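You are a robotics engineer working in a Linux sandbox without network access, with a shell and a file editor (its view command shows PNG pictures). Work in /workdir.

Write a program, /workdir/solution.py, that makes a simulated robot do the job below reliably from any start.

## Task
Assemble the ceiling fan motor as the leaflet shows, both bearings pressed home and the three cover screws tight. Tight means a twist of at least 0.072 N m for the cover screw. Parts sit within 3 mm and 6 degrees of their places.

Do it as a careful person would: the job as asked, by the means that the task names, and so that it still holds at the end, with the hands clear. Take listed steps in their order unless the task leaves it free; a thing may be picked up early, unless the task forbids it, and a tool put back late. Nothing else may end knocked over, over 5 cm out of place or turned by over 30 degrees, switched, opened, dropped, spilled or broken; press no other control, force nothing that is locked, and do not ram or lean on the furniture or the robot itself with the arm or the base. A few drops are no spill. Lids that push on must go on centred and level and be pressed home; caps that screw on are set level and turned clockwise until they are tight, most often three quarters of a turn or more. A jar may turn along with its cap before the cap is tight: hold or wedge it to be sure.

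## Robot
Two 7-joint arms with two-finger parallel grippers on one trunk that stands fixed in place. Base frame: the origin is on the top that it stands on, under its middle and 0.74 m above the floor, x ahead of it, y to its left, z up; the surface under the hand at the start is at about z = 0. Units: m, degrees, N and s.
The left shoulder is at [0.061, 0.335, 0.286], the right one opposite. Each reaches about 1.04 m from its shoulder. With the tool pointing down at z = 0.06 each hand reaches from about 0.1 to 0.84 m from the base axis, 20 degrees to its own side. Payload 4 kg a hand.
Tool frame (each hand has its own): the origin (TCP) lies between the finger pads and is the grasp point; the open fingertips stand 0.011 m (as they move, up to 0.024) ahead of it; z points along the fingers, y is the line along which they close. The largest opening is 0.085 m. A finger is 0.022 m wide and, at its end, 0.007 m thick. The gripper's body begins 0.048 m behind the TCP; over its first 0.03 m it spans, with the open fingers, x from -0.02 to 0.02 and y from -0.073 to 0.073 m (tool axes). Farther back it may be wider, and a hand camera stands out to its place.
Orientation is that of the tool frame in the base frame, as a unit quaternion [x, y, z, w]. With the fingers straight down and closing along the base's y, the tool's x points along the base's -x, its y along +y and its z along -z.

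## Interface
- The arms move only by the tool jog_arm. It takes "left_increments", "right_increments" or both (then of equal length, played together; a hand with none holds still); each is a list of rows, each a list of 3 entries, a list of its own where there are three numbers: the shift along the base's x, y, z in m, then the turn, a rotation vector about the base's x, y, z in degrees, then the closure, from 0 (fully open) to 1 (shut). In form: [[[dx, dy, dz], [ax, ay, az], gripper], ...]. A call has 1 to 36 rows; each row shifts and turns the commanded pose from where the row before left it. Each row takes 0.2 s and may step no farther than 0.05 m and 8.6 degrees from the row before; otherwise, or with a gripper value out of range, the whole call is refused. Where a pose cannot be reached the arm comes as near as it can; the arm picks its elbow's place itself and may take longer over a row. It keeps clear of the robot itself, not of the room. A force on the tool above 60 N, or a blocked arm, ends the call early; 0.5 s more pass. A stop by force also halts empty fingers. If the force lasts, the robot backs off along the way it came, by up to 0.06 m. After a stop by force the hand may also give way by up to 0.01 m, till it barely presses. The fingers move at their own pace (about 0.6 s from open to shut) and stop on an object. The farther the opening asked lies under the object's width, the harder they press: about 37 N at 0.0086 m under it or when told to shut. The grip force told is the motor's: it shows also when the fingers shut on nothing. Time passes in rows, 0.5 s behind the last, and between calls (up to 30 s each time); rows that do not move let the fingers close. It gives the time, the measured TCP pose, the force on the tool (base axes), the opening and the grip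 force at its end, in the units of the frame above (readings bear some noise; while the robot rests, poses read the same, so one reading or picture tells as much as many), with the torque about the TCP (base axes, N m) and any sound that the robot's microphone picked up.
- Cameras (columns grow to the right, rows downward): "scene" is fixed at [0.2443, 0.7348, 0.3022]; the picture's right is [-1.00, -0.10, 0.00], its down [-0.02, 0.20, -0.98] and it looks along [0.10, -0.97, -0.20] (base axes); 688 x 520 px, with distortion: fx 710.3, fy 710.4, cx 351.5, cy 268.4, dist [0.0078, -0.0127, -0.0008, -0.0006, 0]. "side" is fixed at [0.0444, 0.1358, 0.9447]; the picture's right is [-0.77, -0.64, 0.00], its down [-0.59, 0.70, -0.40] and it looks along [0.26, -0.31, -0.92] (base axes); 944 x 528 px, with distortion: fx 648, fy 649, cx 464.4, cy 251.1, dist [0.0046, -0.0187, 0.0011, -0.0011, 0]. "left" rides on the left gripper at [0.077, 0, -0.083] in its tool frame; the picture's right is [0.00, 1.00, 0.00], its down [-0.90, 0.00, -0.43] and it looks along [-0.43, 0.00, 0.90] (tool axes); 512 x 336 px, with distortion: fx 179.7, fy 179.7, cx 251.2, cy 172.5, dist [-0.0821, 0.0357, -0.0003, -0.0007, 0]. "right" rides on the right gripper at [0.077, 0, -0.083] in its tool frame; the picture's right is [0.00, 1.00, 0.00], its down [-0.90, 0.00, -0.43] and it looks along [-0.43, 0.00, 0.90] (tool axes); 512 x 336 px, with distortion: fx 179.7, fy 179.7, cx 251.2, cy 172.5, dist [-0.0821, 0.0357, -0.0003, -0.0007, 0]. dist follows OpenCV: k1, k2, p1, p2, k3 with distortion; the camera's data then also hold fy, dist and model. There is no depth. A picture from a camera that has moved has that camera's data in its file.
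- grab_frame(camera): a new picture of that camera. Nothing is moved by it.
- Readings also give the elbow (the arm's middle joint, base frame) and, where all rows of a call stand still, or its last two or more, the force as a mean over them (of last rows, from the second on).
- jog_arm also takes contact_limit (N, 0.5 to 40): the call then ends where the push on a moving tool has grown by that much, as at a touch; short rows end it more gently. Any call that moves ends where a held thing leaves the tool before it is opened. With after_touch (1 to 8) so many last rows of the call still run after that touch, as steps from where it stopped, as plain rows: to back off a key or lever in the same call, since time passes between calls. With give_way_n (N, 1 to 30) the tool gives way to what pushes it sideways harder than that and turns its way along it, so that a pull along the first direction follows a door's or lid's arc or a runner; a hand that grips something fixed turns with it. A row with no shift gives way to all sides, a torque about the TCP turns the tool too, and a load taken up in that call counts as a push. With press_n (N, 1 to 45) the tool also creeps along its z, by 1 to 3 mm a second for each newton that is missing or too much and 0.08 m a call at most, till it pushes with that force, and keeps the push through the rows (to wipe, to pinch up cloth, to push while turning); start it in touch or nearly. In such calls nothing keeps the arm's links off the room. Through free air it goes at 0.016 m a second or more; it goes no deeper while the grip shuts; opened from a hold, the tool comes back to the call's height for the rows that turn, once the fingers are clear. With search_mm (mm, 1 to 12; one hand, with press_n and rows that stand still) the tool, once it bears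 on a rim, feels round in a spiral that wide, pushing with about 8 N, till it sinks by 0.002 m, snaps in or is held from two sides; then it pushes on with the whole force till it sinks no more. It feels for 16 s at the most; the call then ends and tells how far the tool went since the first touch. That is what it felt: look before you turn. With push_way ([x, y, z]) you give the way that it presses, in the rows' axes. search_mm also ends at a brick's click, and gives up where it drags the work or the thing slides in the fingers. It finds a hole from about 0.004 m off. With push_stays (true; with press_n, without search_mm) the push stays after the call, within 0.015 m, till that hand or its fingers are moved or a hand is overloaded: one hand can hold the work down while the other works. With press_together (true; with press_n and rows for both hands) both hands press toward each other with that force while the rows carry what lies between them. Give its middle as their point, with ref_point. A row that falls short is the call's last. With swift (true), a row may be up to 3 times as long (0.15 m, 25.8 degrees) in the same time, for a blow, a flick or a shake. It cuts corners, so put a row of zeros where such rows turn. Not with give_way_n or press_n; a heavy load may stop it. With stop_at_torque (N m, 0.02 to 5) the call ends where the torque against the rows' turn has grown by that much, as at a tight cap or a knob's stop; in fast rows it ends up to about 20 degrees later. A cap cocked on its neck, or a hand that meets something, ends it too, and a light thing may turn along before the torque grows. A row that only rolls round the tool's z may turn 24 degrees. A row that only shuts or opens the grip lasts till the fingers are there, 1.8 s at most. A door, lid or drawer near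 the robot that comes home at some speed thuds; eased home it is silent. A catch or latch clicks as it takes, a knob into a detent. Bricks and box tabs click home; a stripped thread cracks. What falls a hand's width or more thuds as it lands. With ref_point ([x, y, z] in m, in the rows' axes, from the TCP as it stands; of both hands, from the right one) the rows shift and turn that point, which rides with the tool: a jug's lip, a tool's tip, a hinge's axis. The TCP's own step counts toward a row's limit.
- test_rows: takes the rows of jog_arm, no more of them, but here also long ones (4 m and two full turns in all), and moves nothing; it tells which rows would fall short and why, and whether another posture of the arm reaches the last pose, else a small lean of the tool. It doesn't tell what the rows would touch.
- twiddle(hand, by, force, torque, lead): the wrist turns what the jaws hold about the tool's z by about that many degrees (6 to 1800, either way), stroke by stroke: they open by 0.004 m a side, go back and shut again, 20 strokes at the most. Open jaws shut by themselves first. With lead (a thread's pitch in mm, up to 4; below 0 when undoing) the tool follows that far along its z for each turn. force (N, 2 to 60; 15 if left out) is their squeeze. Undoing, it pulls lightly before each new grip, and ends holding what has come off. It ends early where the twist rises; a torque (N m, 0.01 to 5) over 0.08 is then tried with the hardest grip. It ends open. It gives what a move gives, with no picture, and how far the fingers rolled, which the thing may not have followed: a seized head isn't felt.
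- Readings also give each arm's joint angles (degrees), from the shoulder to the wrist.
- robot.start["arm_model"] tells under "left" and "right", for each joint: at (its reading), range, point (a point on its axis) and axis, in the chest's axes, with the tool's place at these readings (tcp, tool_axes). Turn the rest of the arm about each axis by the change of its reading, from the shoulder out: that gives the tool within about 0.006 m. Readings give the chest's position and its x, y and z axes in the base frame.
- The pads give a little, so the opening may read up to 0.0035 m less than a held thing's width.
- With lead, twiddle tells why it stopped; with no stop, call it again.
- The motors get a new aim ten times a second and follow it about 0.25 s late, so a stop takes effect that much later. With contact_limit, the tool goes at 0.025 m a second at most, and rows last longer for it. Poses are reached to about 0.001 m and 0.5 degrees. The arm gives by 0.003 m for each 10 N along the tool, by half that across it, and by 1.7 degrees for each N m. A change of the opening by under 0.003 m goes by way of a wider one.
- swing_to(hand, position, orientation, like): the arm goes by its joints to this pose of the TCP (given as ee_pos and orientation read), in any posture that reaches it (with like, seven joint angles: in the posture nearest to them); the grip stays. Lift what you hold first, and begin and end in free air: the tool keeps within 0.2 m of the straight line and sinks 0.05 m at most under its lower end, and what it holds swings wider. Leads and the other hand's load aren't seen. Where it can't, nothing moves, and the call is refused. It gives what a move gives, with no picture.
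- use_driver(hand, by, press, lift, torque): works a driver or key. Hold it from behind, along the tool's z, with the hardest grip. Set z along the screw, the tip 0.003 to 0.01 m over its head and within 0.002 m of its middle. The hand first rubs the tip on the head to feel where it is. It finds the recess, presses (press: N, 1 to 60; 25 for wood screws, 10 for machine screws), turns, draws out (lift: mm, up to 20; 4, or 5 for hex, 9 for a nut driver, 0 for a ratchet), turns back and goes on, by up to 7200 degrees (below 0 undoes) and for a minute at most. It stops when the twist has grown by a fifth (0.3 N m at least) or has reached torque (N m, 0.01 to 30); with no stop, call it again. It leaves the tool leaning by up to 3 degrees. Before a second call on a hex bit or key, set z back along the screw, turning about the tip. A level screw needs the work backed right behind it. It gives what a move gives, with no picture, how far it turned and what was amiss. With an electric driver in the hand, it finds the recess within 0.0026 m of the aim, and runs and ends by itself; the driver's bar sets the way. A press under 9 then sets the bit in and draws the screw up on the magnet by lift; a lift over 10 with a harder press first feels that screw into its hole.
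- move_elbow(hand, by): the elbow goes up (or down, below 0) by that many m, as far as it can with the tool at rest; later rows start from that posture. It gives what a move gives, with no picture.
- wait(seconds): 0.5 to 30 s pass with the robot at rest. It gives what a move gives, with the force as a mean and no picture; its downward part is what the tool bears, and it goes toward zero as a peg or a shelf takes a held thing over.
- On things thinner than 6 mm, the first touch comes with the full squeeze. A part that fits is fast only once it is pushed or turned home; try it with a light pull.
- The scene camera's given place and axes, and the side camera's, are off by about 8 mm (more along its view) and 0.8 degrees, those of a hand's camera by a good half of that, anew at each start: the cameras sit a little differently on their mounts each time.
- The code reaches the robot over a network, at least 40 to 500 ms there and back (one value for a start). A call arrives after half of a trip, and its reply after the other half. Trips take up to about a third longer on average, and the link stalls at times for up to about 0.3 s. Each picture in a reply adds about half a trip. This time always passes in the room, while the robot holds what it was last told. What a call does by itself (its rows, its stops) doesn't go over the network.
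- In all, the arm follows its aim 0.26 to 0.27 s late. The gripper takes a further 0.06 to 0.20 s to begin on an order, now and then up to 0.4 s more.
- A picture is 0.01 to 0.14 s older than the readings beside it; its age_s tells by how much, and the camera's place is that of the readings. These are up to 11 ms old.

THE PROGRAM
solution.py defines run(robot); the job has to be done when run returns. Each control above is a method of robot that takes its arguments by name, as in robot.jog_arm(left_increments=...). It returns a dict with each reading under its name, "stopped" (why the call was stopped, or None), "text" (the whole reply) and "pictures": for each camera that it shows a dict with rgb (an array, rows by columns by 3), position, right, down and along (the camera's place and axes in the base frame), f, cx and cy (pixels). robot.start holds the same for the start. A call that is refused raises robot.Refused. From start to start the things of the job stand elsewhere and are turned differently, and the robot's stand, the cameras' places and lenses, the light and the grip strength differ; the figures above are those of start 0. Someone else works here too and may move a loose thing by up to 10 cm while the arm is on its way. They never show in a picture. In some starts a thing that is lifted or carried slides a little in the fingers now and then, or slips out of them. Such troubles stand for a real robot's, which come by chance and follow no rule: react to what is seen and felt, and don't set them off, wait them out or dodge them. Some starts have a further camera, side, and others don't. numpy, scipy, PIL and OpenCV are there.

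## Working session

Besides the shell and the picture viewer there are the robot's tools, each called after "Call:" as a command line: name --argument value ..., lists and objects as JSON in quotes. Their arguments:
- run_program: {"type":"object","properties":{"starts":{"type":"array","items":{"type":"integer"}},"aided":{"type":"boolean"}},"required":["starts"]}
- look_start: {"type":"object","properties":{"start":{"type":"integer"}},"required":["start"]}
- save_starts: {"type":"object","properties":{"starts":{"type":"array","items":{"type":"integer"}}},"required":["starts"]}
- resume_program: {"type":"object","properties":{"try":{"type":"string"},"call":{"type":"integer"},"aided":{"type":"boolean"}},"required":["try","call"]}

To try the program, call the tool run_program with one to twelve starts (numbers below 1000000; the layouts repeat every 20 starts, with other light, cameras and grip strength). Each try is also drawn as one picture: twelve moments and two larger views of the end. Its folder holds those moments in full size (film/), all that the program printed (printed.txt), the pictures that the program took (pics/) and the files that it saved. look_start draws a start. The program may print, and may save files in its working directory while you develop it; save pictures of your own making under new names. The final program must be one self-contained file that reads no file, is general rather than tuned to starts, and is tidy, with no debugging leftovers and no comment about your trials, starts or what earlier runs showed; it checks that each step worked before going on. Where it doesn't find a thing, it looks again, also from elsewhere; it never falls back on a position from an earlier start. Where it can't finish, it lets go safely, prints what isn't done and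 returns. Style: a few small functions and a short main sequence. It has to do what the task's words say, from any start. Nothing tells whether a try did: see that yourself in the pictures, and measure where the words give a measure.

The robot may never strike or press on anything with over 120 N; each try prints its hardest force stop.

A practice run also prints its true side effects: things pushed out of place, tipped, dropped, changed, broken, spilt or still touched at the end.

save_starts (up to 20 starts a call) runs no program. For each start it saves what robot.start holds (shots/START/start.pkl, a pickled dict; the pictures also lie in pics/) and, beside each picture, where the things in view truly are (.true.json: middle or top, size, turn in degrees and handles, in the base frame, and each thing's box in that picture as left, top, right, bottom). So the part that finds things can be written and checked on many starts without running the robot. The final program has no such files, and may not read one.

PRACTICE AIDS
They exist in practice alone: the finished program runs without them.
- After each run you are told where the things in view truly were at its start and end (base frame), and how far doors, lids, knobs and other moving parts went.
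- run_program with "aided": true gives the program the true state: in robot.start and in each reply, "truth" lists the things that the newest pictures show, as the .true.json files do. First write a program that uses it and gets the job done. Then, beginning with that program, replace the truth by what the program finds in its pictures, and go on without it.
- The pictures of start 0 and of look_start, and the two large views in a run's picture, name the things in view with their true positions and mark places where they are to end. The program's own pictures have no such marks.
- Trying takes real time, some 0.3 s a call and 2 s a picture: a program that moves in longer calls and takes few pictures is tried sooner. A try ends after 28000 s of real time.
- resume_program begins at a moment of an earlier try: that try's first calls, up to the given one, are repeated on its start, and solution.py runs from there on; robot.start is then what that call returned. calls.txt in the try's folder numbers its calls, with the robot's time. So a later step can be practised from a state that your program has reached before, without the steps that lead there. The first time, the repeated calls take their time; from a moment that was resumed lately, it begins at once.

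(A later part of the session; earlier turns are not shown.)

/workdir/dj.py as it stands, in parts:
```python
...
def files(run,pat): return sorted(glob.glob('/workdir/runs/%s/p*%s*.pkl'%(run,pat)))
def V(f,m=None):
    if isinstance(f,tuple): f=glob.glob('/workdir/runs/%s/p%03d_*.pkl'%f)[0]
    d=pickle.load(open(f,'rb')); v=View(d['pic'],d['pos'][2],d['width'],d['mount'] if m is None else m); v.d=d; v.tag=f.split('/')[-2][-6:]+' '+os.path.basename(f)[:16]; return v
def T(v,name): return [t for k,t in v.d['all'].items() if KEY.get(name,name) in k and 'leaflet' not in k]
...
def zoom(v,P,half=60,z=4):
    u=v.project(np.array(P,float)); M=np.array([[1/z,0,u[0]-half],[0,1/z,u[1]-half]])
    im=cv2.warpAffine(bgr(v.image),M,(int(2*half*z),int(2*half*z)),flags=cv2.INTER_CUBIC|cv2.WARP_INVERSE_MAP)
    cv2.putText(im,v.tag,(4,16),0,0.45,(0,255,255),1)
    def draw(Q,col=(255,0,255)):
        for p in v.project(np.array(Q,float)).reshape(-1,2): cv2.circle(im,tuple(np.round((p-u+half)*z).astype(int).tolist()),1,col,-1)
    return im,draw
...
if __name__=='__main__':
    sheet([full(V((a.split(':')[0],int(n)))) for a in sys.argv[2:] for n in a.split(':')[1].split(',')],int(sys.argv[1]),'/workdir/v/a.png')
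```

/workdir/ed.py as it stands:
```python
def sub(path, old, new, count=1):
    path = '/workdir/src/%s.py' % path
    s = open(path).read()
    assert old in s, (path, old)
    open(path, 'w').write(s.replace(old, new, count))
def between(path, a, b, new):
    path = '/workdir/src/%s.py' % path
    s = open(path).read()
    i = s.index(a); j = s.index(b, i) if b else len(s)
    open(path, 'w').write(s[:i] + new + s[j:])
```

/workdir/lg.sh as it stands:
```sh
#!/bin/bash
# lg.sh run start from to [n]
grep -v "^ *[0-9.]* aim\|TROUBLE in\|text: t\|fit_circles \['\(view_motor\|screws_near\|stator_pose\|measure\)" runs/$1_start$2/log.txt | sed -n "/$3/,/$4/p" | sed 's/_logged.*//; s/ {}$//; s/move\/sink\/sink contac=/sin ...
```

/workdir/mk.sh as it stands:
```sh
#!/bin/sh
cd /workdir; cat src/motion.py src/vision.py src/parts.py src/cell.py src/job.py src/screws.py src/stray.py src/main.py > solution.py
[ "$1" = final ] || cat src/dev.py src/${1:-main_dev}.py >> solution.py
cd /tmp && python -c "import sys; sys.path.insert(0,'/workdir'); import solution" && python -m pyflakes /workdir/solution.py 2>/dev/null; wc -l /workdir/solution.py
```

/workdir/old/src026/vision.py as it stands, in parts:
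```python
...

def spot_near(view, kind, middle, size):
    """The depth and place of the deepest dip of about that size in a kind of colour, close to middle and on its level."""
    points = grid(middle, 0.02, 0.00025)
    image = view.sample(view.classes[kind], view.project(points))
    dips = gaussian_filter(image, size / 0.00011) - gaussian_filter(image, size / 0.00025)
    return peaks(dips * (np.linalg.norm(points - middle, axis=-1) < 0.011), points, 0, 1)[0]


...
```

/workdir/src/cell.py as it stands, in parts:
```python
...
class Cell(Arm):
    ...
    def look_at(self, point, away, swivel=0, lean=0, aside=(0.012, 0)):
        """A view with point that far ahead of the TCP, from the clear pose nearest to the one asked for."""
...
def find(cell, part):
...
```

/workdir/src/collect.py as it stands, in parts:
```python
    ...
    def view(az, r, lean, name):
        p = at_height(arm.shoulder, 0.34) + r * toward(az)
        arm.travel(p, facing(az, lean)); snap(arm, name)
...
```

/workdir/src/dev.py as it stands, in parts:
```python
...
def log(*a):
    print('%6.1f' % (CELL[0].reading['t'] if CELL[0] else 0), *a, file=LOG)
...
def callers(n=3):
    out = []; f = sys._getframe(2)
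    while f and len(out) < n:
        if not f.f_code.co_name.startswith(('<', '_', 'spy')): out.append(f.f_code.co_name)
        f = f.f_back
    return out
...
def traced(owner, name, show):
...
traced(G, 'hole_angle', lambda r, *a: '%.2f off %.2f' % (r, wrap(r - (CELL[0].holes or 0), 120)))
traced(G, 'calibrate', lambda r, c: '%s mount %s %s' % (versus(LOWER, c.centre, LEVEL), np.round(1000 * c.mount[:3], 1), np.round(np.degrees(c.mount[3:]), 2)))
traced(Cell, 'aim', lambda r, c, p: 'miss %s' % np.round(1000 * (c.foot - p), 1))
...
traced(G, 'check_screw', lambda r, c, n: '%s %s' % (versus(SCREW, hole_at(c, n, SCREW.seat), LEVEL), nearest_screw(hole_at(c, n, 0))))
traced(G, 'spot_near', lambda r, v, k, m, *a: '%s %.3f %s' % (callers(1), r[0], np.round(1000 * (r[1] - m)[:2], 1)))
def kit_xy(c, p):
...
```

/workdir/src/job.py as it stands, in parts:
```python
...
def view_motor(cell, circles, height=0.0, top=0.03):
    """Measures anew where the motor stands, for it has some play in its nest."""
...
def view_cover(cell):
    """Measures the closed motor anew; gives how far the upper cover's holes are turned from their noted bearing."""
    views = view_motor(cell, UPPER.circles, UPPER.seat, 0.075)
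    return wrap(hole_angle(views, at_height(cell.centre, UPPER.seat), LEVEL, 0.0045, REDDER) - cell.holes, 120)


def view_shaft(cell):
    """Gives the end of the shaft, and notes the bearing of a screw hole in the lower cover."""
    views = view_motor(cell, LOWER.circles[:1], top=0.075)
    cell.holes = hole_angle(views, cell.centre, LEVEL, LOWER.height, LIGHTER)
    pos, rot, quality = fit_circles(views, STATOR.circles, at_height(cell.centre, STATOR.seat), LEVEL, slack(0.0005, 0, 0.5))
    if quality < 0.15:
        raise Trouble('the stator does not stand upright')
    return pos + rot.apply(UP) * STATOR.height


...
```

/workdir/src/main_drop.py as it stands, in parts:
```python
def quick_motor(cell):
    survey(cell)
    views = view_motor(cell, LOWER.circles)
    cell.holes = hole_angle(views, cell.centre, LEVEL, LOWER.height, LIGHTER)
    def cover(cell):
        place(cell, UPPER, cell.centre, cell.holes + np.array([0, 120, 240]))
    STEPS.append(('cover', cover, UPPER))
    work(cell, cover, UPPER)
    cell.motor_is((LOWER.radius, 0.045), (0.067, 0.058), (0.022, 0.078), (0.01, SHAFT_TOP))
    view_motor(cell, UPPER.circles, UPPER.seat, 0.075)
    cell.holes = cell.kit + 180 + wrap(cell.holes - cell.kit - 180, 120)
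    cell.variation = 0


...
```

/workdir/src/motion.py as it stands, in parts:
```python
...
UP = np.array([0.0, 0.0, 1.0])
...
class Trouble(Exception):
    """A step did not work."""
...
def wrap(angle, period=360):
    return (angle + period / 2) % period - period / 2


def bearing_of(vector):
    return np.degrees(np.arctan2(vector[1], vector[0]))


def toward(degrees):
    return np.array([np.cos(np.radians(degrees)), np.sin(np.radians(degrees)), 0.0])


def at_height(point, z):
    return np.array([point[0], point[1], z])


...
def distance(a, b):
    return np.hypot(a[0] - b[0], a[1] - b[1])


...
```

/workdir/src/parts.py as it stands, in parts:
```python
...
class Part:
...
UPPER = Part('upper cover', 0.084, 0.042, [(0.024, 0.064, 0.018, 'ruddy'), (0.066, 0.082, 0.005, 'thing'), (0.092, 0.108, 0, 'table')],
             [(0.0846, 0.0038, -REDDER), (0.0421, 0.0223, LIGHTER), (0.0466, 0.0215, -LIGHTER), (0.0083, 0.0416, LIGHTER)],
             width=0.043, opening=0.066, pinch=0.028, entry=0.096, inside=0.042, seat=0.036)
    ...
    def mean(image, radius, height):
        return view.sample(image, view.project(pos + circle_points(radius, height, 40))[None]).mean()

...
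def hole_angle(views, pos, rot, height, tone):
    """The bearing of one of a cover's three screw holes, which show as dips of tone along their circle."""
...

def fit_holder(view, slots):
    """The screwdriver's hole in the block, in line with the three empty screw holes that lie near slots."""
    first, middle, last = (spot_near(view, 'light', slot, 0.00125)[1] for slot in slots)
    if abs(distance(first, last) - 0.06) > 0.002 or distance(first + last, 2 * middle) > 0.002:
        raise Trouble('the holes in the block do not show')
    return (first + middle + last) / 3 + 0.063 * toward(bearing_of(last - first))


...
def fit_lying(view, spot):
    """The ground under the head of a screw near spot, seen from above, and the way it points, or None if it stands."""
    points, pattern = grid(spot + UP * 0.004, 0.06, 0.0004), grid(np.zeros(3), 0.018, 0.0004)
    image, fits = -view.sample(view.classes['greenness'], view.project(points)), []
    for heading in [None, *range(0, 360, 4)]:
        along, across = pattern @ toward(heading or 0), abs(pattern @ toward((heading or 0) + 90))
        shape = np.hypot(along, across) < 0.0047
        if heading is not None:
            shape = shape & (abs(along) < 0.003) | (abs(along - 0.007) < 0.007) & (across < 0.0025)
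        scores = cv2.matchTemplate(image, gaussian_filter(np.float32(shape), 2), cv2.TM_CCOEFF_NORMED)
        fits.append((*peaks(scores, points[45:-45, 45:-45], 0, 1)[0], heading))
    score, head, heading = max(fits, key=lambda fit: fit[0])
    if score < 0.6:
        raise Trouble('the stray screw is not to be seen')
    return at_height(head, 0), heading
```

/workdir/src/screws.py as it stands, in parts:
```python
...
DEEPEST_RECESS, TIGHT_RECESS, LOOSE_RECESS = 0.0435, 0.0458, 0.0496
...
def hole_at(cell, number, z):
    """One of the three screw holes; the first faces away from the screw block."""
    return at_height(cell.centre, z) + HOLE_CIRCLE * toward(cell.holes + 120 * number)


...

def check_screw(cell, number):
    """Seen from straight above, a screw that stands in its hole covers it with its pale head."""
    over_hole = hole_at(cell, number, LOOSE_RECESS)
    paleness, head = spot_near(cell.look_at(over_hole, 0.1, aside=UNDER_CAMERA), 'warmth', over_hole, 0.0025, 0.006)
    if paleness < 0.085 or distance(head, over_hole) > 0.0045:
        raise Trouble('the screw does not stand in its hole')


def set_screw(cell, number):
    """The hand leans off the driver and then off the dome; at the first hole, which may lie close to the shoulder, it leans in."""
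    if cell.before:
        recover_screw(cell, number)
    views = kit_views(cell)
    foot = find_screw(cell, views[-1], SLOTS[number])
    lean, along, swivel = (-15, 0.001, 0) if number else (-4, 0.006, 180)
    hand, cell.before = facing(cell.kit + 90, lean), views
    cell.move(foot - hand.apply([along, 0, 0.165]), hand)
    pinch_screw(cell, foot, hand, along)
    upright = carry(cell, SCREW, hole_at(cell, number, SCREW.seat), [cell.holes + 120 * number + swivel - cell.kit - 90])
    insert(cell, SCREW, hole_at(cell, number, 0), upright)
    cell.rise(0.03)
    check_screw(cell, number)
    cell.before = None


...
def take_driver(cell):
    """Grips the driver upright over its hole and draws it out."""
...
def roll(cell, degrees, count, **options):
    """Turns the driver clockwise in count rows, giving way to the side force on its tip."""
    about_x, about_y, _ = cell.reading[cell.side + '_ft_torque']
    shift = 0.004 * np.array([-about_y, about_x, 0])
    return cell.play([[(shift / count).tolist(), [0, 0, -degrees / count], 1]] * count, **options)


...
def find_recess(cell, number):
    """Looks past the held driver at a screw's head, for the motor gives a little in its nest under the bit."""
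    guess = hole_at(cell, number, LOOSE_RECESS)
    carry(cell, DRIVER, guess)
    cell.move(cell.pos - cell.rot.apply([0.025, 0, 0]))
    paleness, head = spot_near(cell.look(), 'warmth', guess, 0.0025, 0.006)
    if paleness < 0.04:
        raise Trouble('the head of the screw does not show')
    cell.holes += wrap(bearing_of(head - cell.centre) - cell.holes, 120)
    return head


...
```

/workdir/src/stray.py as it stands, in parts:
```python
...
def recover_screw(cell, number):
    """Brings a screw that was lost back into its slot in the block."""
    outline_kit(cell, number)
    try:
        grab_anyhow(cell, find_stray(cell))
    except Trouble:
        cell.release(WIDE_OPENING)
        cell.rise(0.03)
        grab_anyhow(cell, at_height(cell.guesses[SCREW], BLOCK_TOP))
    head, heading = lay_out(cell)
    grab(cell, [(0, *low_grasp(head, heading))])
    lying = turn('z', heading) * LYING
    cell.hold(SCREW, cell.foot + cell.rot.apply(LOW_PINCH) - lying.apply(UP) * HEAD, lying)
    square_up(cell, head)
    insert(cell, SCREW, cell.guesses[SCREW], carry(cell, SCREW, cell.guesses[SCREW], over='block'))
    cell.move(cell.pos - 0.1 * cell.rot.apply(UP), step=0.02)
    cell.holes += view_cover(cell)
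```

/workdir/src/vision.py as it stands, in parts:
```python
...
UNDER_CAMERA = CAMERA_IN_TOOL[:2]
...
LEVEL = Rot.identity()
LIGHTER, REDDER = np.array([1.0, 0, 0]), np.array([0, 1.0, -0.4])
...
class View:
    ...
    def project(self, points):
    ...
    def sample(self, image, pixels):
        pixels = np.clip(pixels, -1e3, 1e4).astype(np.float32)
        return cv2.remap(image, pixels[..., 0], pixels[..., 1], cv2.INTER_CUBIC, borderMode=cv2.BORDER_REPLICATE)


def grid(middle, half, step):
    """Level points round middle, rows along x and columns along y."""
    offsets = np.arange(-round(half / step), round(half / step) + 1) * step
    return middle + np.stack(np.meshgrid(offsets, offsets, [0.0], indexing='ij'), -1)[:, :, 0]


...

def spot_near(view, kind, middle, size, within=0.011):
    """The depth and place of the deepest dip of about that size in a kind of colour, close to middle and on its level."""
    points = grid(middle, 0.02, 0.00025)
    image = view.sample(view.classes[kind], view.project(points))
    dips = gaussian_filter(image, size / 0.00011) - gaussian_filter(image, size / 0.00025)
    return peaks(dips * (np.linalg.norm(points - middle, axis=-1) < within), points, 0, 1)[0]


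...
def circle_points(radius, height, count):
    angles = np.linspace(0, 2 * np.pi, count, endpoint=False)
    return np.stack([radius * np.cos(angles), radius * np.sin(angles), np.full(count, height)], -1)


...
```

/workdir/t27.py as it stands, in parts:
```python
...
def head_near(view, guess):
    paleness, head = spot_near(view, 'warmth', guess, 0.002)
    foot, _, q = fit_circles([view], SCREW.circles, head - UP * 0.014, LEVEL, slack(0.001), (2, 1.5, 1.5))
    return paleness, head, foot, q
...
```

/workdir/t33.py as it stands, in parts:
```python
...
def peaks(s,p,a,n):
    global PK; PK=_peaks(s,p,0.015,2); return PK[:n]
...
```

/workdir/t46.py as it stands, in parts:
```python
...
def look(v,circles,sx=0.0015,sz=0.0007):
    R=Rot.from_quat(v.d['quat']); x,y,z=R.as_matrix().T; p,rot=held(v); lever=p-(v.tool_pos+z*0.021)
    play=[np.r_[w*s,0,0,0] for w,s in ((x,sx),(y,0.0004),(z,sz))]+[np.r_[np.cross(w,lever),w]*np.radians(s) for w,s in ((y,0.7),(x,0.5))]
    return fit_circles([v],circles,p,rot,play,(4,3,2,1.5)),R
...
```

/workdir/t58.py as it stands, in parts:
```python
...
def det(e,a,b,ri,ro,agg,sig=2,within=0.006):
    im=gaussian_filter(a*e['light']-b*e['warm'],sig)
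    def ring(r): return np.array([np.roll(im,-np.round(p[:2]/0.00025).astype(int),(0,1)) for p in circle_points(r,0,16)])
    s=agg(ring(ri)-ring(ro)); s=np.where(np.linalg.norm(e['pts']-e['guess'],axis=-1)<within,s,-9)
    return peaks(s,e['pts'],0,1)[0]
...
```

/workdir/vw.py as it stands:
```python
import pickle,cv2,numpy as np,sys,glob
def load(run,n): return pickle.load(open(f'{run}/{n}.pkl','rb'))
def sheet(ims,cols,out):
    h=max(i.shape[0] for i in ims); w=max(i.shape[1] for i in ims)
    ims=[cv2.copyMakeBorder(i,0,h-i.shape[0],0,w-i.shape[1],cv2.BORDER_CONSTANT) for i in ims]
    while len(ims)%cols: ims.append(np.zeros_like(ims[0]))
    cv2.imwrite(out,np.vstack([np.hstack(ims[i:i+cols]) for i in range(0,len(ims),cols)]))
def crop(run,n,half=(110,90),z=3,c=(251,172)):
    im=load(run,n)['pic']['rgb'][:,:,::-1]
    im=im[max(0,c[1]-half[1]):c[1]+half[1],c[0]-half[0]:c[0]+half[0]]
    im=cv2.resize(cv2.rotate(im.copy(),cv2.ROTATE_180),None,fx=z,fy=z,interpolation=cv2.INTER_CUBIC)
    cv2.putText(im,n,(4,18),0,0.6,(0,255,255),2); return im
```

```bash
cd /workdir && ./lg.sh 035 118 "===== press the black" "TROUBLE" 14 170;  ./lg.sh 035 119 "===== press the black" "===== fit the stator" 60 170 | grep -v "view_motor\|press" | sed 's/ T \[[^]]*\]//'; ./lg.sh 035 102 "===== set screw 1" "===== set screw 2" 60 170 | grep -v "#" | cut -c1-100 | head -40
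```

```text
 147.1 ===== press the black bearing home True snap call 101 real 229
 151.3 #105 p019_view_motor_fit_ring
 157.3 #109 p020_view_motor_fit_ring
 157.3 view_motor [ 0.3598 -0.1299  0.    ]  yaws []
 162.7 #113 p021_inspect_find_place
 162.7 find rotor ring [ 0.2837 -0.361   0.    ] 
 165.9 #117 p022_pick_place_fit_ring
 165.9 fit_circles ['pick'] shift [-0.6 -0.   0. ] tilt 0.0 q 0.62
 179.3 close_on TROUBLE the fingers missed the rotor ring w 0.0
 188.5 #120 p022_inspect_find_place
 188.5 find rotor ring [ 0.1858 -0.2193  0.    ] 
 192.5 #124 p023_pick_place_fit_ring
 192.5 fit_circles ['pick'] shift [ 0.5 -0.1  0. ] tilt 0.0 q 0.86
 209.1 close_on rotor ring miss [-0.5 -0.1  0.3] w 0.0139 grip 24.8
 213.0 #140 p024_look_in_hand_pick_place_fit_ring
 213.0 fit_circles ['look_in_hand'] shift [-0.3 -0.7  0.8] tilt 1.5 q 0.02
 213.0 look_in_hand TROUBLE the rotor ring has slid in the fingers w 0.0
 213.0 pick TROUBLE the rotor ring has slid in the fingers w 0.0
 240.2 #157 p027_inspect_find_place
 240.2 find rotor ring [ 0.1846 -0.2169  0.    ] 
 244.4 #161 p028_pick_place_fit_ring
 244.4 fit_circles ['pick'] shift [ 0.1 -0.1  0. ] tilt 0.0 q 0.83
 259.0 close_on rotor ring miss [-0.1  0.2  0.3] w 0.0140 grip 23.9
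 262.8 #175 p029_look_in_hand_pick_place_fit_ring
 262.8 fit_circles ['look_in_hand'] shift [ 0.5  1.8 -0.5] tilt 0.2 q 0.71
 262.8 look_in_hand rotor ring held [  2.2 -56.8  27.9] [-0.14  -0.008 -0.99 ] w 0.0140 
 262.8 pick rotor ring hand roll 57 tilt 8
 268.7 #179 p030_look_in_hand_place_fit_ring
 268.7 fit_circles ['look_in_hand'] shift [-0.   0.3 -0.2] tilt 1.0 q 0.63
 268.7 look_in_hand rotor ring held [  2.5 -56.8  28. ] [-0.136 -0.02  -0.991] w 0.0140 
 277.7 #186 sink 3.5 [0.4159, -0.0643, 0.0617] F [-0.8, 0.3, -4.7] w 0.014 row 7: touch
 279.9    sunk: foot [ 0.361  -0.0797  0.035 ] F [-0.8, 0.3, -4.7]
 282.6 insert rotor ring
 293.0 #198 sink 3 [0.3031, -0.0815, 0.0687] F [0.3, -0.5, 0.8] w 0.0001 row 9: touch
 306.5 #208 sink 3 [0.3898, -0.1292, 0.0688] F [-0.8, 0.1, 1.4] w 0.0001 row 9: touch
 320.9 #219 sink 3 [0.3881, -0.0295, 0.069] F [-0.7, -0.5, 0.6] w 0.0001 row 9: touch
 326.5 ===== fit the rotor ring True None call 221 real 421
 348.0 #233 p033_inspect_find_place
 355.5 #237 p034_inspect_find_place
 360.7 #241 p035_inspect_find_place
 360.7 find stator [ 0.4393 -0.3438  0.0005] 
 365.8 #245 p036_pick_place_fit_stator
 365.8 fit_circles ['pick'] shift [-0.1  0.1  0. ] tilt 18.3 q 0.43
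 382.2 close_on stator miss [-0.6 -0.2 -0.3] w 0.0149 grip 23.3
 385.9 #261 p037_look_in_hand_pick_place_fit_stator
 385.9 fit_circles ['look_in_hand'] shift [-0.5 -3.5 -0.6] tilt 19.1 q 0.10
 385.9 fit_circles ['look_in_hand'] shift [-1.2 -3.5 -1.5] tilt 1.7 q 0.15
 385.9 fit_circles ['look_in_hand'] shift [-0.8  0.4 -0.5] tilt 1.7 q 0.11
 385.9 look_in_hand TROUBLE the stator has slid in the fingers w 0.0149
 385.9 pick TROUBLE the stator has slid in the fingers w 0.0149
 392.0 #265 sink 4 [0.4273, -0.357, 0.1265] F [0.7, 0.1, -5.7] w 0.0149 row 22: touch
 397.2    sunk: foot [ 0.4266 -0.3569  0.0203] F [0.7, 0.1, -5.7]
 397.2 set_down stator
 823.4 ===== set screw 1 True None call 600 real 1106
 838.6 spot_near ['find_screw'] 0.163 [ 0.8 -4. ]
 838.6 fit_circles ['find_screw'] shift [-0.2  0.1  0. ] tilt 0.0 q 0.97
 838.6 find_screw [ 0.5048 -0.3647  0.033 ] 
 851.4 close_on screw miss [-0.1 -0.1 -0.4] w 0.0092 grip 30.1
 854.6 pinch_screw held [ 4.7  0.  34.7] w 0.0092
 869.3    sunk: foot [ 0.3976 -0.4416  0.042 ] F [0.4, -0.2, 0.6] T [0.01, 0.03, 0.05]
 874.0    sunk: foot [ 0.397  -0.4441  0.0419] F [0.4, 0.4, 0.4] T [-0.01, 0.01, -0.01]
 880.5    sunk: foot [ 0.3947 -0.442   0.0417] F [0.5, 0.6, 0.5] T [-0.01, 0.0, -0.03]
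 887.3    sunk: foot [ 0.3971 -0.4445  0.0419] F [-0.1, -0.4, 0.9] T [0.0, -0.02, -0.01]
 893.9    sunk: foot [ 0.3964 -0.4414  0.0417] F [-0.3, 0.4, 1.7] T [0.03, -0.02, 0.04]
 900.6    sunk: foot [ 0.3965 -0.4437  0.042 ] F [0.2, -0.3, -0.2] T [0.01, 0.0, 0.0]
 907.1    sunk: foot [ 0.3964 -0.441   0.0419] F [0.0, 0.4, 0.9] T [-0.01, 0.0, -0.01]
 913.7    sunk: foot [ 0.3957 -0.4427  0.0415] F [0.2, -0.1, 0.1] T [0.01, -0.01, 0.03]
 920.4    sunk: foot [ 0.3992 -0.4433  0.0417] F [0.5, -0.4, 0.2] T [-0.02, 0.04, 0.0]
 924.4    sunk: foot [ 0.3984 -0.4421  0.0417] F [-0.4, -0.3, 1.6] T [-0.03, -0.01, 0.03]
 931.0    sunk: foot [ 0.3989 -0.4404  0.0418] F [-0.2, -0.3, 0.2] T [-0.01, -0.01, 0.02]
 937.7    sunk: foot [ 0.3966 -0.4398  0.042 ] F [0.4, 0.9, 0.6] T [0.0, 0.01, -0.01]
 943.4    sunk: foot [ 0.3951 -0.4402  0.042 ] F [0.1, -0.4, 1.1] T [0.01, -0.01, -0.03]
 950.1    sunk: foot [ 0.3953 -0.4414  0.0419] F [-0.2, 0.4, 0.1] T [0.0, -0.01, -0.03]
 950.9 insert TROUBLE the screw does not go in w 0.0092
 966.5    sunk: foot [ 0.5047 -0.3646  0.0329] F [-0.4, 0.3, 0.6] T [0.04, 0.01, -0.02]
 966.5 set_down screw
 994.3 find_stray [145, 11, 41] []
1013.0 grab w 0.0089 roll 64 tilt 7 
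1016.0 square_up [ 32.  39.   6. 104.  -6.  37.   6.]
1027.4 lay_down heading 29 tilt 59
1030.8 square_up [ 33.  38.   7. 106.  -7.  36.   7.]
1031.9 fit_lying off [-2.4 -6.8] heading 36 true []
1049.3 grab w 0.0087 roll 7 tilt 59 
1053.0 square_up [ 36.  39.  12. 106. -13.  36.  12.]
1066.9    sunk: foot [ 0.5053 -0.3647  0.0397] F [0.1, 0.7, 0.9] T [0.03, 0.01, 0.0]
1073.5    sunk: foot [ 0.5064 -0.3644  0.0398] F [0.3, 0.1, 0.0] T [-0.06, -0.02, -0.01]
```

```bash
cd /workdir && cat > t60.py <<'E'
from dj import *
import re
from scipy.ndimage import median_filter
S=[]
for f in sorted(glob.glob('runs/0[23]*_start*/p*lay_out*.pkl')):
    v=V(f); spot=v.tool_pos+v.tool_rot.apply([*UNDER_CAMERA,0.05]); spot[2]=0
    t=[s for s in T(v,'screw') if distance(s['centre'],spot)<0.05]
    S.append((v,spot,t[0] if t else None))
print(len(S))
pattern=grid(np.zeros(3),0.018,0.0004); SH=[]
for heading in [None,*range(0,360,4)]:
    along,across=pattern@toward(heading or 0),abs(pattern@toward((heading or 0)+90)); shape=np.hypot(along,across)<0.0047
    if heading is not None: shape=shape&(abs(along)<0.003)|(abs(along-0.007)<0.007)&(across<0.0025)
    SH.append((heading,gaussian_filter(np.float32(shape),2)))
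def fit(v,spot,ch):
    pts=grid(spot+UP*0.004,0.06,0.0004); im=np.float32(ch(v,v.project(pts)))
    fits=[(*peaks(cv2.matchTemplate(im,s,cv2.TM_CCOEFF_NORMED),pts[45:-45,45:-45],0,1)[0],h) for h,s in SH]
    return max(fits,key=lambda f:f[0])
def green(v,px): return -v.sample(v.classes['greenness'],px)
def unlike(v,px):
    im=np.stack([v.sample(v.classes['greenness'],px)*5,v.sample(v.classes['light'],px)],-1)
    return np.linalg.norm(im-gaussian_filter(im,(25,25,0)),axis=-1)
def unlike2(v,px):
    im=np.stack([v.sample(v.classes['greenness'],px)*5,v.sample(v.classes['light'],px)],-1)
    return np.minimum(np.linalg.norm(im-gaussian_filter(im,(25,25,0)),axis=-1),0.6)
def mix(v,px): return -v.sample(v.classes['greenness'],px)-0.1*v.sample(v.classes['light'],px)
def mix2(v,px): return -v.sample(v.classes['greenness'],px)-0.04*v.sample(v.classes['light'],px)
R={}
for ch in (green,unlike,unlike2,mix,mix2):
    R[ch.__name__]=r=[fit(v,s,ch) for v,s,t in S]
    e=[1000*distance(h+(0.0059*toward(a) if a is not None else 0),t['centre']) for (sc,h,a),(v,s,t) in zip(r,S) if t]
    da=[abs(wrap((a if a is not None else 999)-(b[2] if b[2] is not None else 999))) for (_,_,a),b in zip(r,R['green'])]
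    print(ch.__name__,'scores',np.round(np.sort([x[0] for x in r])[[0,1,2,3,5,10,len(r)//2]],2),'err',np.round(np.sort(e)[[len(e)//2,-5,-3,-2,-1]],1),'dhead',np.sort(da)[[len(da)//2,-8,-6,-4,-2,-1]])
    print('   116:',[(round(float(x[0]),2),x[2]) for x,(v,s,t) in zip(r,S) if '116' in v.tag])
E
time python t60.py
```

```text
Still running in the background as job /tmp/bash_jobs.1000/caa2882617b3 (pid 12490).
```

```bash
cat /tmp/bash_jobs.1000/caa2882617b3/stdout; ps aux | grep t60 | head -3
```

```text
agent    12514  0.0  0.0   4320  2652 ?        S    07:20   0:00 grep t60
```

```bash
cd /workdir && ls runs/0[23]*_start*/p*lay_out*.pkl | wc -l; free -m | head -2; cat > t60.py <<'E'
from dj import *
S=[]
for f in sorted(glob.glob('runs/03*_start*/p*_lay_out*.pkl')):
    if '_grab' in f: continue
    v=V(f); spot=v.tool_pos+v.tool_rot.apply([*UNDER_CAMERA,0.05]); spot[2]=0
    t=[s for s in T(v,'screw') if distance(s['centre'],spot)<0.05]
    pts=grid(spot+UP*0.004,0.06,0.0004); px=v.project(pts)
    S.append(dict(tag=v.tag,spot=spot,t=t[0] if t else None,g=v.sample(v.classes['greenness'],px),l=v.sample(v.classes['light'],px)))
print(len(S)); pickle.dump(S,open('lying.pkl','wb'))
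E
time timeout 200 python t60.py
```

```text
248
               total        used        free      shared  buff/cache   available
Mem:            3987         247        3830          13          65        3739
95
real	0m3.089s
user	0m2.827s
sys	0m0.261s
```

```bash
cd /workdir && cat > t61.py <<'E'
from dj import *
S=pickle.load(open('lying.pkl','rb'))
S=[s for i,s in enumerate(S) if '116' in s['tag'] or i%2==0]
pattern=grid(np.zeros(3),0.018,0.0004); SH=[]
for heading in [None,*range(0,360,4)]:
    along,across=pattern@toward(heading or 0),abs(pattern@toward((heading or 0)+90)); shape=np.hypot(along,across)<0.0047
    if heading is not None: shape=shape&(abs(along)<0.003)|(abs(along-0.007)<0.007)&(across<0.0025)
    SH.append((heading,gaussian_filter(np.float32(shape),2)))
def fit(s,ch):
    pts=grid(s['spot']+UP*0.004,0.06,0.0004); im=np.float32(ch(s))
    fits=[(*peaks(cv2.matchTemplate(im,p,cv2.TM_CCOEFF_NORMED),pts[45:-45,45:-45],0,1)[0],h) for h,p in SH]
    return max(fits,key=lambda f:f[0])
def green(s): return -s['g']
def unlike(s):
    im=np.stack([s['g']*5,s['l']],-1)
    return np.linalg.norm(im-gaussian_filter(im,(25,25,0)),axis=-1)
def mix(s): return -s['g']-0.1*s['l']
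def mix2(s): return -s['g']-0.04*s['l']
R={}
for ch in (green,unlike,mix,mix2):
    R[ch.__name__]=r=[fit(s,ch) for s in S]
    e=[1000*distance(h+(0.0059*toward(a) if a is not None else 0),s['t']['centre']) for (sc,h,a),s in zip(r,S) if s['t']]
    da=[abs(wrap((a if a is not None else 999)-(b[2] if b[2] is not None else 999))) for (_,_,a),b in zip(r,R['green'])]
    print(ch.__name__,'scores',np.round(np.sort([x[0] for x in r])[[0,1,2,3,5,10,len(r)//2]],2),'err',np.round(np.sort(e)[[len(e)//2,-5,-3,-2,-1]],1),'dhead',np.sort(da)[[len(da)//2,-8,-6,-4,-2,-1]])
    print('   116:',[(round(float(x[0]),2),x[2]) for x,s in zip(r,S) if '116' in s['tag']],flush=True)
E
time timeout 400 python t61.py
```

```text
green scores [0.44 0.45 0.46 0.47 0.49 0.52 0.7 ] err [1.  1.4 1.8 1.8 2. ] dhead [0. 0. 0. 0. 0. 0.]
   116: [(0.53, 188), (0.66, 156), (0.6, 160), (0.63, 144), (0.66, 224), (0.7, 192), (0.64, 232), (0.7, 180), (0.63, 168), (0.5, 184), (0.65, 172), (0.69, 156), (0.68, 44)]
unlike scores [0.49 0.55 0.55 0.55 0.56 0.64 0.91] err [1.2 1.6 1.7 1.8 2. ] dhead [  8. 168. 172. 176. 180. 180.]
   116: [(0.88, 60), (0.89, 80), (0.86, 340), (0.89, 320), (0.87, 228), (0.9, 0), (0.88, 224), (0.9, 0), (0.88, 228), (0.84, 240), (0.86, 256), (0.89, 144), (0.91, 52)]
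mix scores [0.46 0.48 0.49 0.52 0.55 0.62 0.87] err [1.1 1.6 1.7 1.8 1.8] dhead [  4. 128. 168. 172. 172. 180.]
   116: [(0.81, 64), (0.87, 80), (0.8, 164), (0.91, 316), (0.84, 228), (0.88, 0), (0.85, 228), (0.9, 0), (0.83, 40), (0.74, 236), (0.85, 252), (0.85, 144), (0.88, 52)]
mix2 scores [0.47 0.48 0.48 0.49 0.5  0.55 0.8 ] err [1.  1.4 1.4 1.6 1.7] dhead [  0. 116. 136. 168. 172. 180.]
   116: [(0.67, 64), (0.8, 80), (0.71, 156), (0.81, 316), (0.78, 228), (0.8, 0), (0.78, 232), (0.83, 0), (0.76, 228), (0.59, 152), (0.78, 252), (0.78, 324), (0.81, 48)]
real	1m28.078s
user	1m27.648s
sys	0m0.604s
```

```bash
cd /workdir && sed -i '/^R={}/,$d' t61.py && cat >> t61.py <<'E'
S=[s for s in pickle.load(open('lying.pkl','rb')) if '116' not in s['tag']]
ims=[]
for s in S:
    a,b=fit(s,green),fit(s,unlike)
    if b[0]<0.75 or abs(wrap((a[2] if a[2] is not None else 999)-(b[2] if b[2] is not None else 999)))>12:
        print(s['tag'],'%.2f'%a[0],a[2],'%.2f'%b[0],b[2],s['t'] and (np.round(1000*(s['t']['centre']-b[1])),s['t']['tilt']))
E
time timeout 400 python t61.py
```

```text
start0 p031_in_hand_lay 0.59 332 0.55 200 None
start0 p033_in_hand_lay 0.49 80 0.65 84 None
tart12 p068_in_hand_lay 0.46 136 0.55 136 None
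tart12 p070_in_hand_lay 0.45 236 0.62 80 None
tart18 p031_in_hand_lay 0.47 20 0.61 324 None
tart18 p033_in_hand_lay 0.44 96 0.69 80 None
tart26 p046_in_hand_lay 0.48 0 0.58 292 None
tart26 p048_in_hand_lay 0.35 276 0.54 92 None
tart26 p076_in_hand_lay 0.43 124 0.52 172 None
tart26 p078_in_hand_lay 0.53 268 0.65 268 None
start3 p063_in_hand_lay 0.47 252 0.55 40 None
tart31 p046_in_hand_lay 0.52 292 0.59 124 None
tart31 p048_in_hand_lay 0.51 316 0.60 248 None
tart35 p061_in_hand_lay 0.53 332 0.49 68 None
tart35 p063_in_hand_lay 0.51 92 0.66 88 None
tart35 p075_lay_out_rec 0.72 248 0.92 60 (array([ 3.,  5., -1.]), 78)
tart35 p076_in_hand_lay 0.56 292 0.64 124 None
tart35 p078_in_hand_lay 0.47 296 0.52 200 None
tart35 p079_lay_out_rec 0.69 244 0.92 60 (array([ 3.,  5., -1.]), 78)
tart35 p080_in_hand_lay 0.56 112 0.64 124 None
tart35 p082_in_hand_lay 0.56 100 0.74 188 None
tart35 p084_in_hand_lay 0.42 308 0.52 84 None
tart35 p097_in_hand_lay 0.44 112 0.55 136 None
tart35 p099_in_hand_lay 0.54 316 0.64 136 None
start7 p033_in_hand_lay 0.49 0 0.56 160 None
start7 p035_in_hand_lay 0.47 44 0.61 180 None
start7 p067_in_hand_lay 0.50 116 0.55 40 None
start8 p031_in_hand_lay 0.47 112 0.66 244 None
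real	1m11.593s
user	1m11.596s
sys	0m0.180s
```

```bash
cd /workdir && python - <<'E'
from ed import *
sub('parts',"""    image, fits = -view.sample(view.classes['greenness'], view.project(points)), []
""","""    image = view.sample(np.dstack([5 * view.classes['greenness'], view.classes['light']]), view.project(points))
    image, fits = np.linalg.norm(image - gaussian_filter(image, (25, 25, 0)), axis=-1), []
""")
sub('parts',"if score < 0.6:","if score < 0.75:")
sub('parts','''def fit_holder(view, slots):''','''def head_near(view, over_hole, within):
    """The head of a screw that stands in the cover, a pale disc in a darker and ruddier rim, or None."""
    points = grid(over_hole, 0.013, 0.00025)
    pale = gaussian_filter(view.sample(view.classes['light'] - 1.5 * view.classes['warmth'], view.project(points)), 2)
    disc, rim = (np.array([np.roll(pale, np.int32(np.round(offset[:2] / 0.00025)), (0, 1)) for offset in circle_points(radius, 0, 16)])
                 for radius in (0.003, 0.0057))
    scores = (disc - rim).mean(0) - 0.5 * (disc - rim).std(0)
    score, head = peaks(scores * (np.linalg.norm(points - over_hole, axis=-1) < 0.0065), points, 0, 1)[0]
    return head if score > 0.2 and distance(head, over_hole) < within else None


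def fit_holder(view, slots):''')
between('screws','def check_screw','def set_screw','''def check_screw(cell, number):
    """Looks for the head over its hole: from straight above and, against glare, from one side."""
    over_hole = hole_at(cell, number, LOOSE_RECESS)
    if all(head_near(cell.look_at(over_hole, 0.1, aside=aside), over_hole, 0.0045) is None for aside in (UNDER_CAMERA, (0.035, 0))):
        raise Trouble('the screw does not stand in its hole')


''')
sub('screws',"""    paleness, head = spot_near(cell.look(), 'warmth', guess, 0.0025, 0.006)
    if paleness < 0.04:
        raise Trouble('the head of the screw does not show')
""","""    head = head_near(cell.look(), guess, 0.006)
    if head is None:
        return guess
""")
sub('screws','''"""Looks past the held driver at a screw's head, for the motor gives a little in its nest under the bit."""''',
'''"""Looks past the held driver at a screw's head, for the motor gives a little in its nest; a dim head is left to the bit to find."""''')
sub('vision',"def spot_near(view, kind, middle, size, within=0.011):","def spot_near(view, kind, middle, size):")
sub('vision',"axis=-1) < within), points, 0, 1)[0]","axis=-1) < 0.011), points, 0, 1)[0]")
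sub('dev',"traced(G, 'spot_near'","traced(G, 'head_near', lambda r, v, m, w: '%s %s' % (callers(1), None if r is None else np.round(1000 * (r - m)[:2], 1)))\ntraced(G, 'spot_near'")
E
cat ed.py; grep -n "def check_screw" -A8 src/screws.py; ./mk.sh; cat > t62.py <<'E'
from dj import *
D=pickle.load(open('heads.pkl','rb')); P,N=pickle.load(open('heads2.pkl','rb'))
bad=0
for e in D:
    v=V((e['run'],e['n'])); h=head_near(v,e['guess'],0.0045 if e['kind']=='check_screw' else 0.006)
    if h is None or e['true'] is not None and distance(h,e['true'])>0.002: print(e['run'],e['n'],e['kind'],h,e['true'])
from t58 import det
ms5=lambda d: d.mean(0)-0.5*d.std(0)
r=[(*det(e,1,1.5,0.003,0.0057,ms5,within=0.0065),e) for e in N]
print([(round(s,2),round(1000*distance(p,e['guess']),1),e['run'],e['kind']) for s,p,e in r if s>0.2 and distance(p,e['guess'])<0.0045],len(N))
E
python t62.py
```

```text
def sub(path, old, new, count=1):
    path = '/workdir/src/%s.py' % path
    s = open(path).read()
    assert old in s, (path, old)
    open(path, 'w').write(s.replace(old, new, count))
def between(path, a, b, new):
    path = '/workdir/src/%s.py' % path
    s = open(path).read()
    i = s.index(a); j = s.index(b, i) if b else len(s)
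    open(path, 'w').write(s[:i] + new + s[j:])
35:def check_screw(cell, number):
36-    """Looks for the head over its hole: from straight above and, against glare, from one side."""
37-    over_hole = hole_at(cell, number, LOOSE_RECESS)
38-    if all(head_near(cell.look_at(over_hole, 0.1, aside=aside), over_hole, 0.0045) is None for aside in (UNDER_CAMERA, (0.035, 0))):
39-        raise Trouble('the screw does not stand in its hole')
40-
41-
42-def set_screw(cell, number):
43-    """The hand leans off the driver and then off the dome; at the first hole, which may lie close to the shoulder, it leans in."""
1553 /workdir/solution.py
032_start2 68 find_recess [ 0.3937 -0.4423  0.0496] [ 0.396  -0.443   0.0496]
033_start61 70 find_recess None [ 0.403  -0.141   0.0496]
033_start68 64 find_recess None [ 0.396  -0.444   0.0496]
[(np.float32(0.31), np.float64(2.2), '032_start44', 'before'), (np.float32(0.31), np.float64(4.3), '032_start47', 'before'), (np.float32(0.28), np.float64(3.7), '032_start54', 'before'), (np.float32(0.31), np.float64(3.4), '032_start54', 'before'), (np.float32(0.3), np.float64(3.4), '032_start57', 'before'), (np.float32(0.21), np.float64(4.4), '033_start66', 'before'), (np.float32(0.24), np.float64(3.0), '033_start72', 'before'), (np.float32(0.24), np.float64(1.7), '033_start72', 'before'), (np.float32(0.39), np.float64(4.1), '035_start100', 'before'), (np.float32(0.82), np.float64(1.0), '035_start102', 'before'), (np.float32(0.27), np.float64(2.3), '035_start106', 'before'), (np.float32(0.48), np.float64(3.3), '035_start113', 'before'), (np.float32(0.22), np.float64(3.5), '035_start114', 'before'), (np.float32(0.34), np.float64(4.2), '035_start116', 'before')] 207
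```

```bash
cd /workdir && cat > t63.py <<'E'
from dj import *
import re
out=[]
for d in sorted(glob.glob('runs/03[235]_*')):
    fs=files(d[5:],'view_motor_tighten'); L=open(d+'/log.txt').read()
    for k in range(0,len(fs),2):
        vs=[V(f) for f in fs[k:k+2]]; n=int(os.path.basename(fs[k+1])[1:4])
        c=np.array(re.search(r' p%03d_.*?view_motor \[([-0-9. ]*)\]'%n,L,re.S)[1].split(),float)
        h=float(re.search(r' p%03d_.*?find_recess \[[-0-9. ]*\] holes (\S+)'%n,L,re.S)[1])
        sc=T(vs[1],'screw'); t=np.mean([wrap(bearing_of(s['centre']-c)-h,120) for s in sc]) if sc else np.nan
        try: a=wrap(hole_angle(vs,at_height(c,UPPER.seat),LEVEL,0.0045,REDDER)-h,120)
        except Trouble: a=np.nan
        try: b=wrap(hole_angle(vs,at_height(c,UPPER.seat),LEVEL,0.012,REDDER)-h,120)
        except Trouble: b=np.nan
        out.append('%s %.1f %.1f/%.1f'%(d[-3:],t,a,b))
print(' | '.join(out))
E
python t63.py
```

```text
rt2 -0.2 -0.6/-0.5 | rt2 0.5 0.3/0.2 | t26 -0.3 -0.8/-0.7 | rt3 0.1 0.2/0.4 | t31 -0.7 -0.6/-1.0 | t44 0.5 0.2/0.3 | t45 -1.4 -0.8/-1.0 | t47 0.0 0.0/-0.1 | t50 -1.0 -0.7/-0.9 | t53 -0.2 -0.4/-0.3 | t54 -0.6 -0.8/-0.6 | t54 0.7 0.9/1.1 | t57 0.6 0.4/0.8 | t57 0.3 -0.2/-0.2 | t57 -0.8 -0.7/-0.7 | t57 -0.1 -0.5/-0.5 | t59 -0.7 -1.1/-1.4 | t60 0.1 0.2/0.4 | t61 -0.1 -0.4/-0.6 | t61 -0.4 -1.0/-0.4 | t62 -0.6 -0.0/0.1 | t63 -0.4 -1.3/-0.4 | t64 -0.2 0.0/-0.1 | t65 -0.7 -1.1/-1.3 | t65 0.1 0.0/0.5 | t66 0.7 0.6/0.2 | t66 -0.0 -0.2/-0.1 | t68 -0.3 -0.7/-0.6 | t69 0.1 -0.8/-0.2 | t70 -0.1 0.4/-0.3 | t71 -0.3 -0.6/-0.4 | t72 0.0 -0.1/-0.3 | 100 nan 0.1/-0.2 | 101 nan -0.4/-0.1 | 102 nan -0.8/-0.8 | 106 nan 0.6/1.0 | 106 nan 0.4/0.3 | 107 nan 0.4/0.8 | 107 nan -1.7/-1.4 | 113 nan 0.8/0.7 | 114 nan 0.2/0.5 | 115 nan -0.4/-0.6 | 118 nan -0.6/-0.3 | 119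 nan 0.6/0.4
```

```bash
cd /workdir && python - <<'E'
from ed import *
sub('screws',"""        view_motor(cell, UPPER.circles, UPPER.seat, 0.075)
        take_driver(cell)""","""        cell.holes += view_cover(cell)
        take_driver(cell)""")
from dj import *
ims=[]
for f in files('035_start100','calibrate')[1:3]+files('033_start72','view_motor_fit_ring')[:1]+files('035_start100','view_shaft')[:1]:
    v=V(f); c=np.array([0.36,-0.08,0.01]); im,draw=zoom(v,c,90,4); ims.append(im)
    draw(at_height(c,0)+circle_points(0.021,0.014,24))
sheet(ims,2,'/workdir/v/a.png')
E
cat src/main_drop.py; ./mk.sh
```

```text
def quick_motor(cell):
    survey(cell)
    views = view_motor(cell, LOWER.circles)
    cell.holes = hole_angle(views, cell.centre, LEVEL, LOWER.height, LIGHTER)
    def cover(cell):
        place(cell, UPPER, cell.centre, cell.holes + np.array([0, 120, 240]))
    STEPS.append(('cover', cover, UPPER))
    work(cell, cover, UPPER)
    cell.motor_is((LOWER.radius, 0.045), (0.067, 0.058), (0.022, 0.078), (0.01, SHAFT_TOP))
    view_motor(cell, UPPER.circles, UPPER.seat, 0.075)
    cell.holes = cell.kit + 180 + wrap(cell.holes - cell.kit - 180, 120)
    cell.variation = 0


def drop_one(cell, number, rng):
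    lean, along, swivel = (-15, 0.001, 0) if number else (-4, 0.006, 180)
    cell.before = kit_views(cell)
    foot, hand = find_screw(cell, cell.before[-1], SLOTS[number]), facing(cell.kit + 90, lean)
    cell.move(foot - hand.apply([along, 0, 0.165]), hand)
    goal, back = foot + UP * 0.014 - hand.apply([along, 0, 0.0216]), -hand.apply(UP)
    cell.opening = SCREW.opening
    cell.move(goal + 0.025 * back, hand)
    close_on(cell, SCREW, goal, hand, back)
    cell.hold(SCREW, foot, LEVEL)
    cell.rise(0.014)
    far = rng.random() < 0.5
    cell.move(cell.pos + (0.1 if far else rng.uniform(0.0, 0.08)) * back, step=0.02)
    if far:
        goal, hand = cell.choose(upright_poses(cell.held, hole_at(cell, number, SCREW.seat), [cell.holes + 120 * number + swivel - cell.kit - 90]), None, 0.045, 'motor')
        poses = cell.route(goal + UP * 0.045, hand)
        cell.play(cell.rows(poses[:int(len(poses) * rng.uniform(0.3, 1))], 0.021))
    where = cell.foot
    cell.release(0.014); cell.rest(8); cell.rise(0.05)
    return where


def run(robot):
    cell = Cell(Spy(robot))
    rng = np.random.default_rng(SEED + int(1e4 * abs(robot.start['right_ee_pos'][0] + robot.start['right_contact_force'][0] + robot.start['left_contact_force'][1])))
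    try:
        quick_motor(cell)
        for number in range(3):
            try:
                where = drop_one(cell, number, rng)
            except Trouble as e:
                say('trouble', e); cell.release(0.022); cell.rise(0.1); where = cell.foot
            log('DROP', kit_xy(cell, where))
            for cell.variation in (0, 30, -30):
                try:
                    set_screw(cell, number); say(number, 'ok', cell.reading['t']); break
                except (Trouble, cell.robot.Refused) as e:
                    say(number, 'Trouble', e); free_hand(cell, SCREW)
            else: break
            cell.variation = 0
    except Exception: say(traceback.format_exc()[-600:])
SEED = 3
1553 /workdir/solution.py
```

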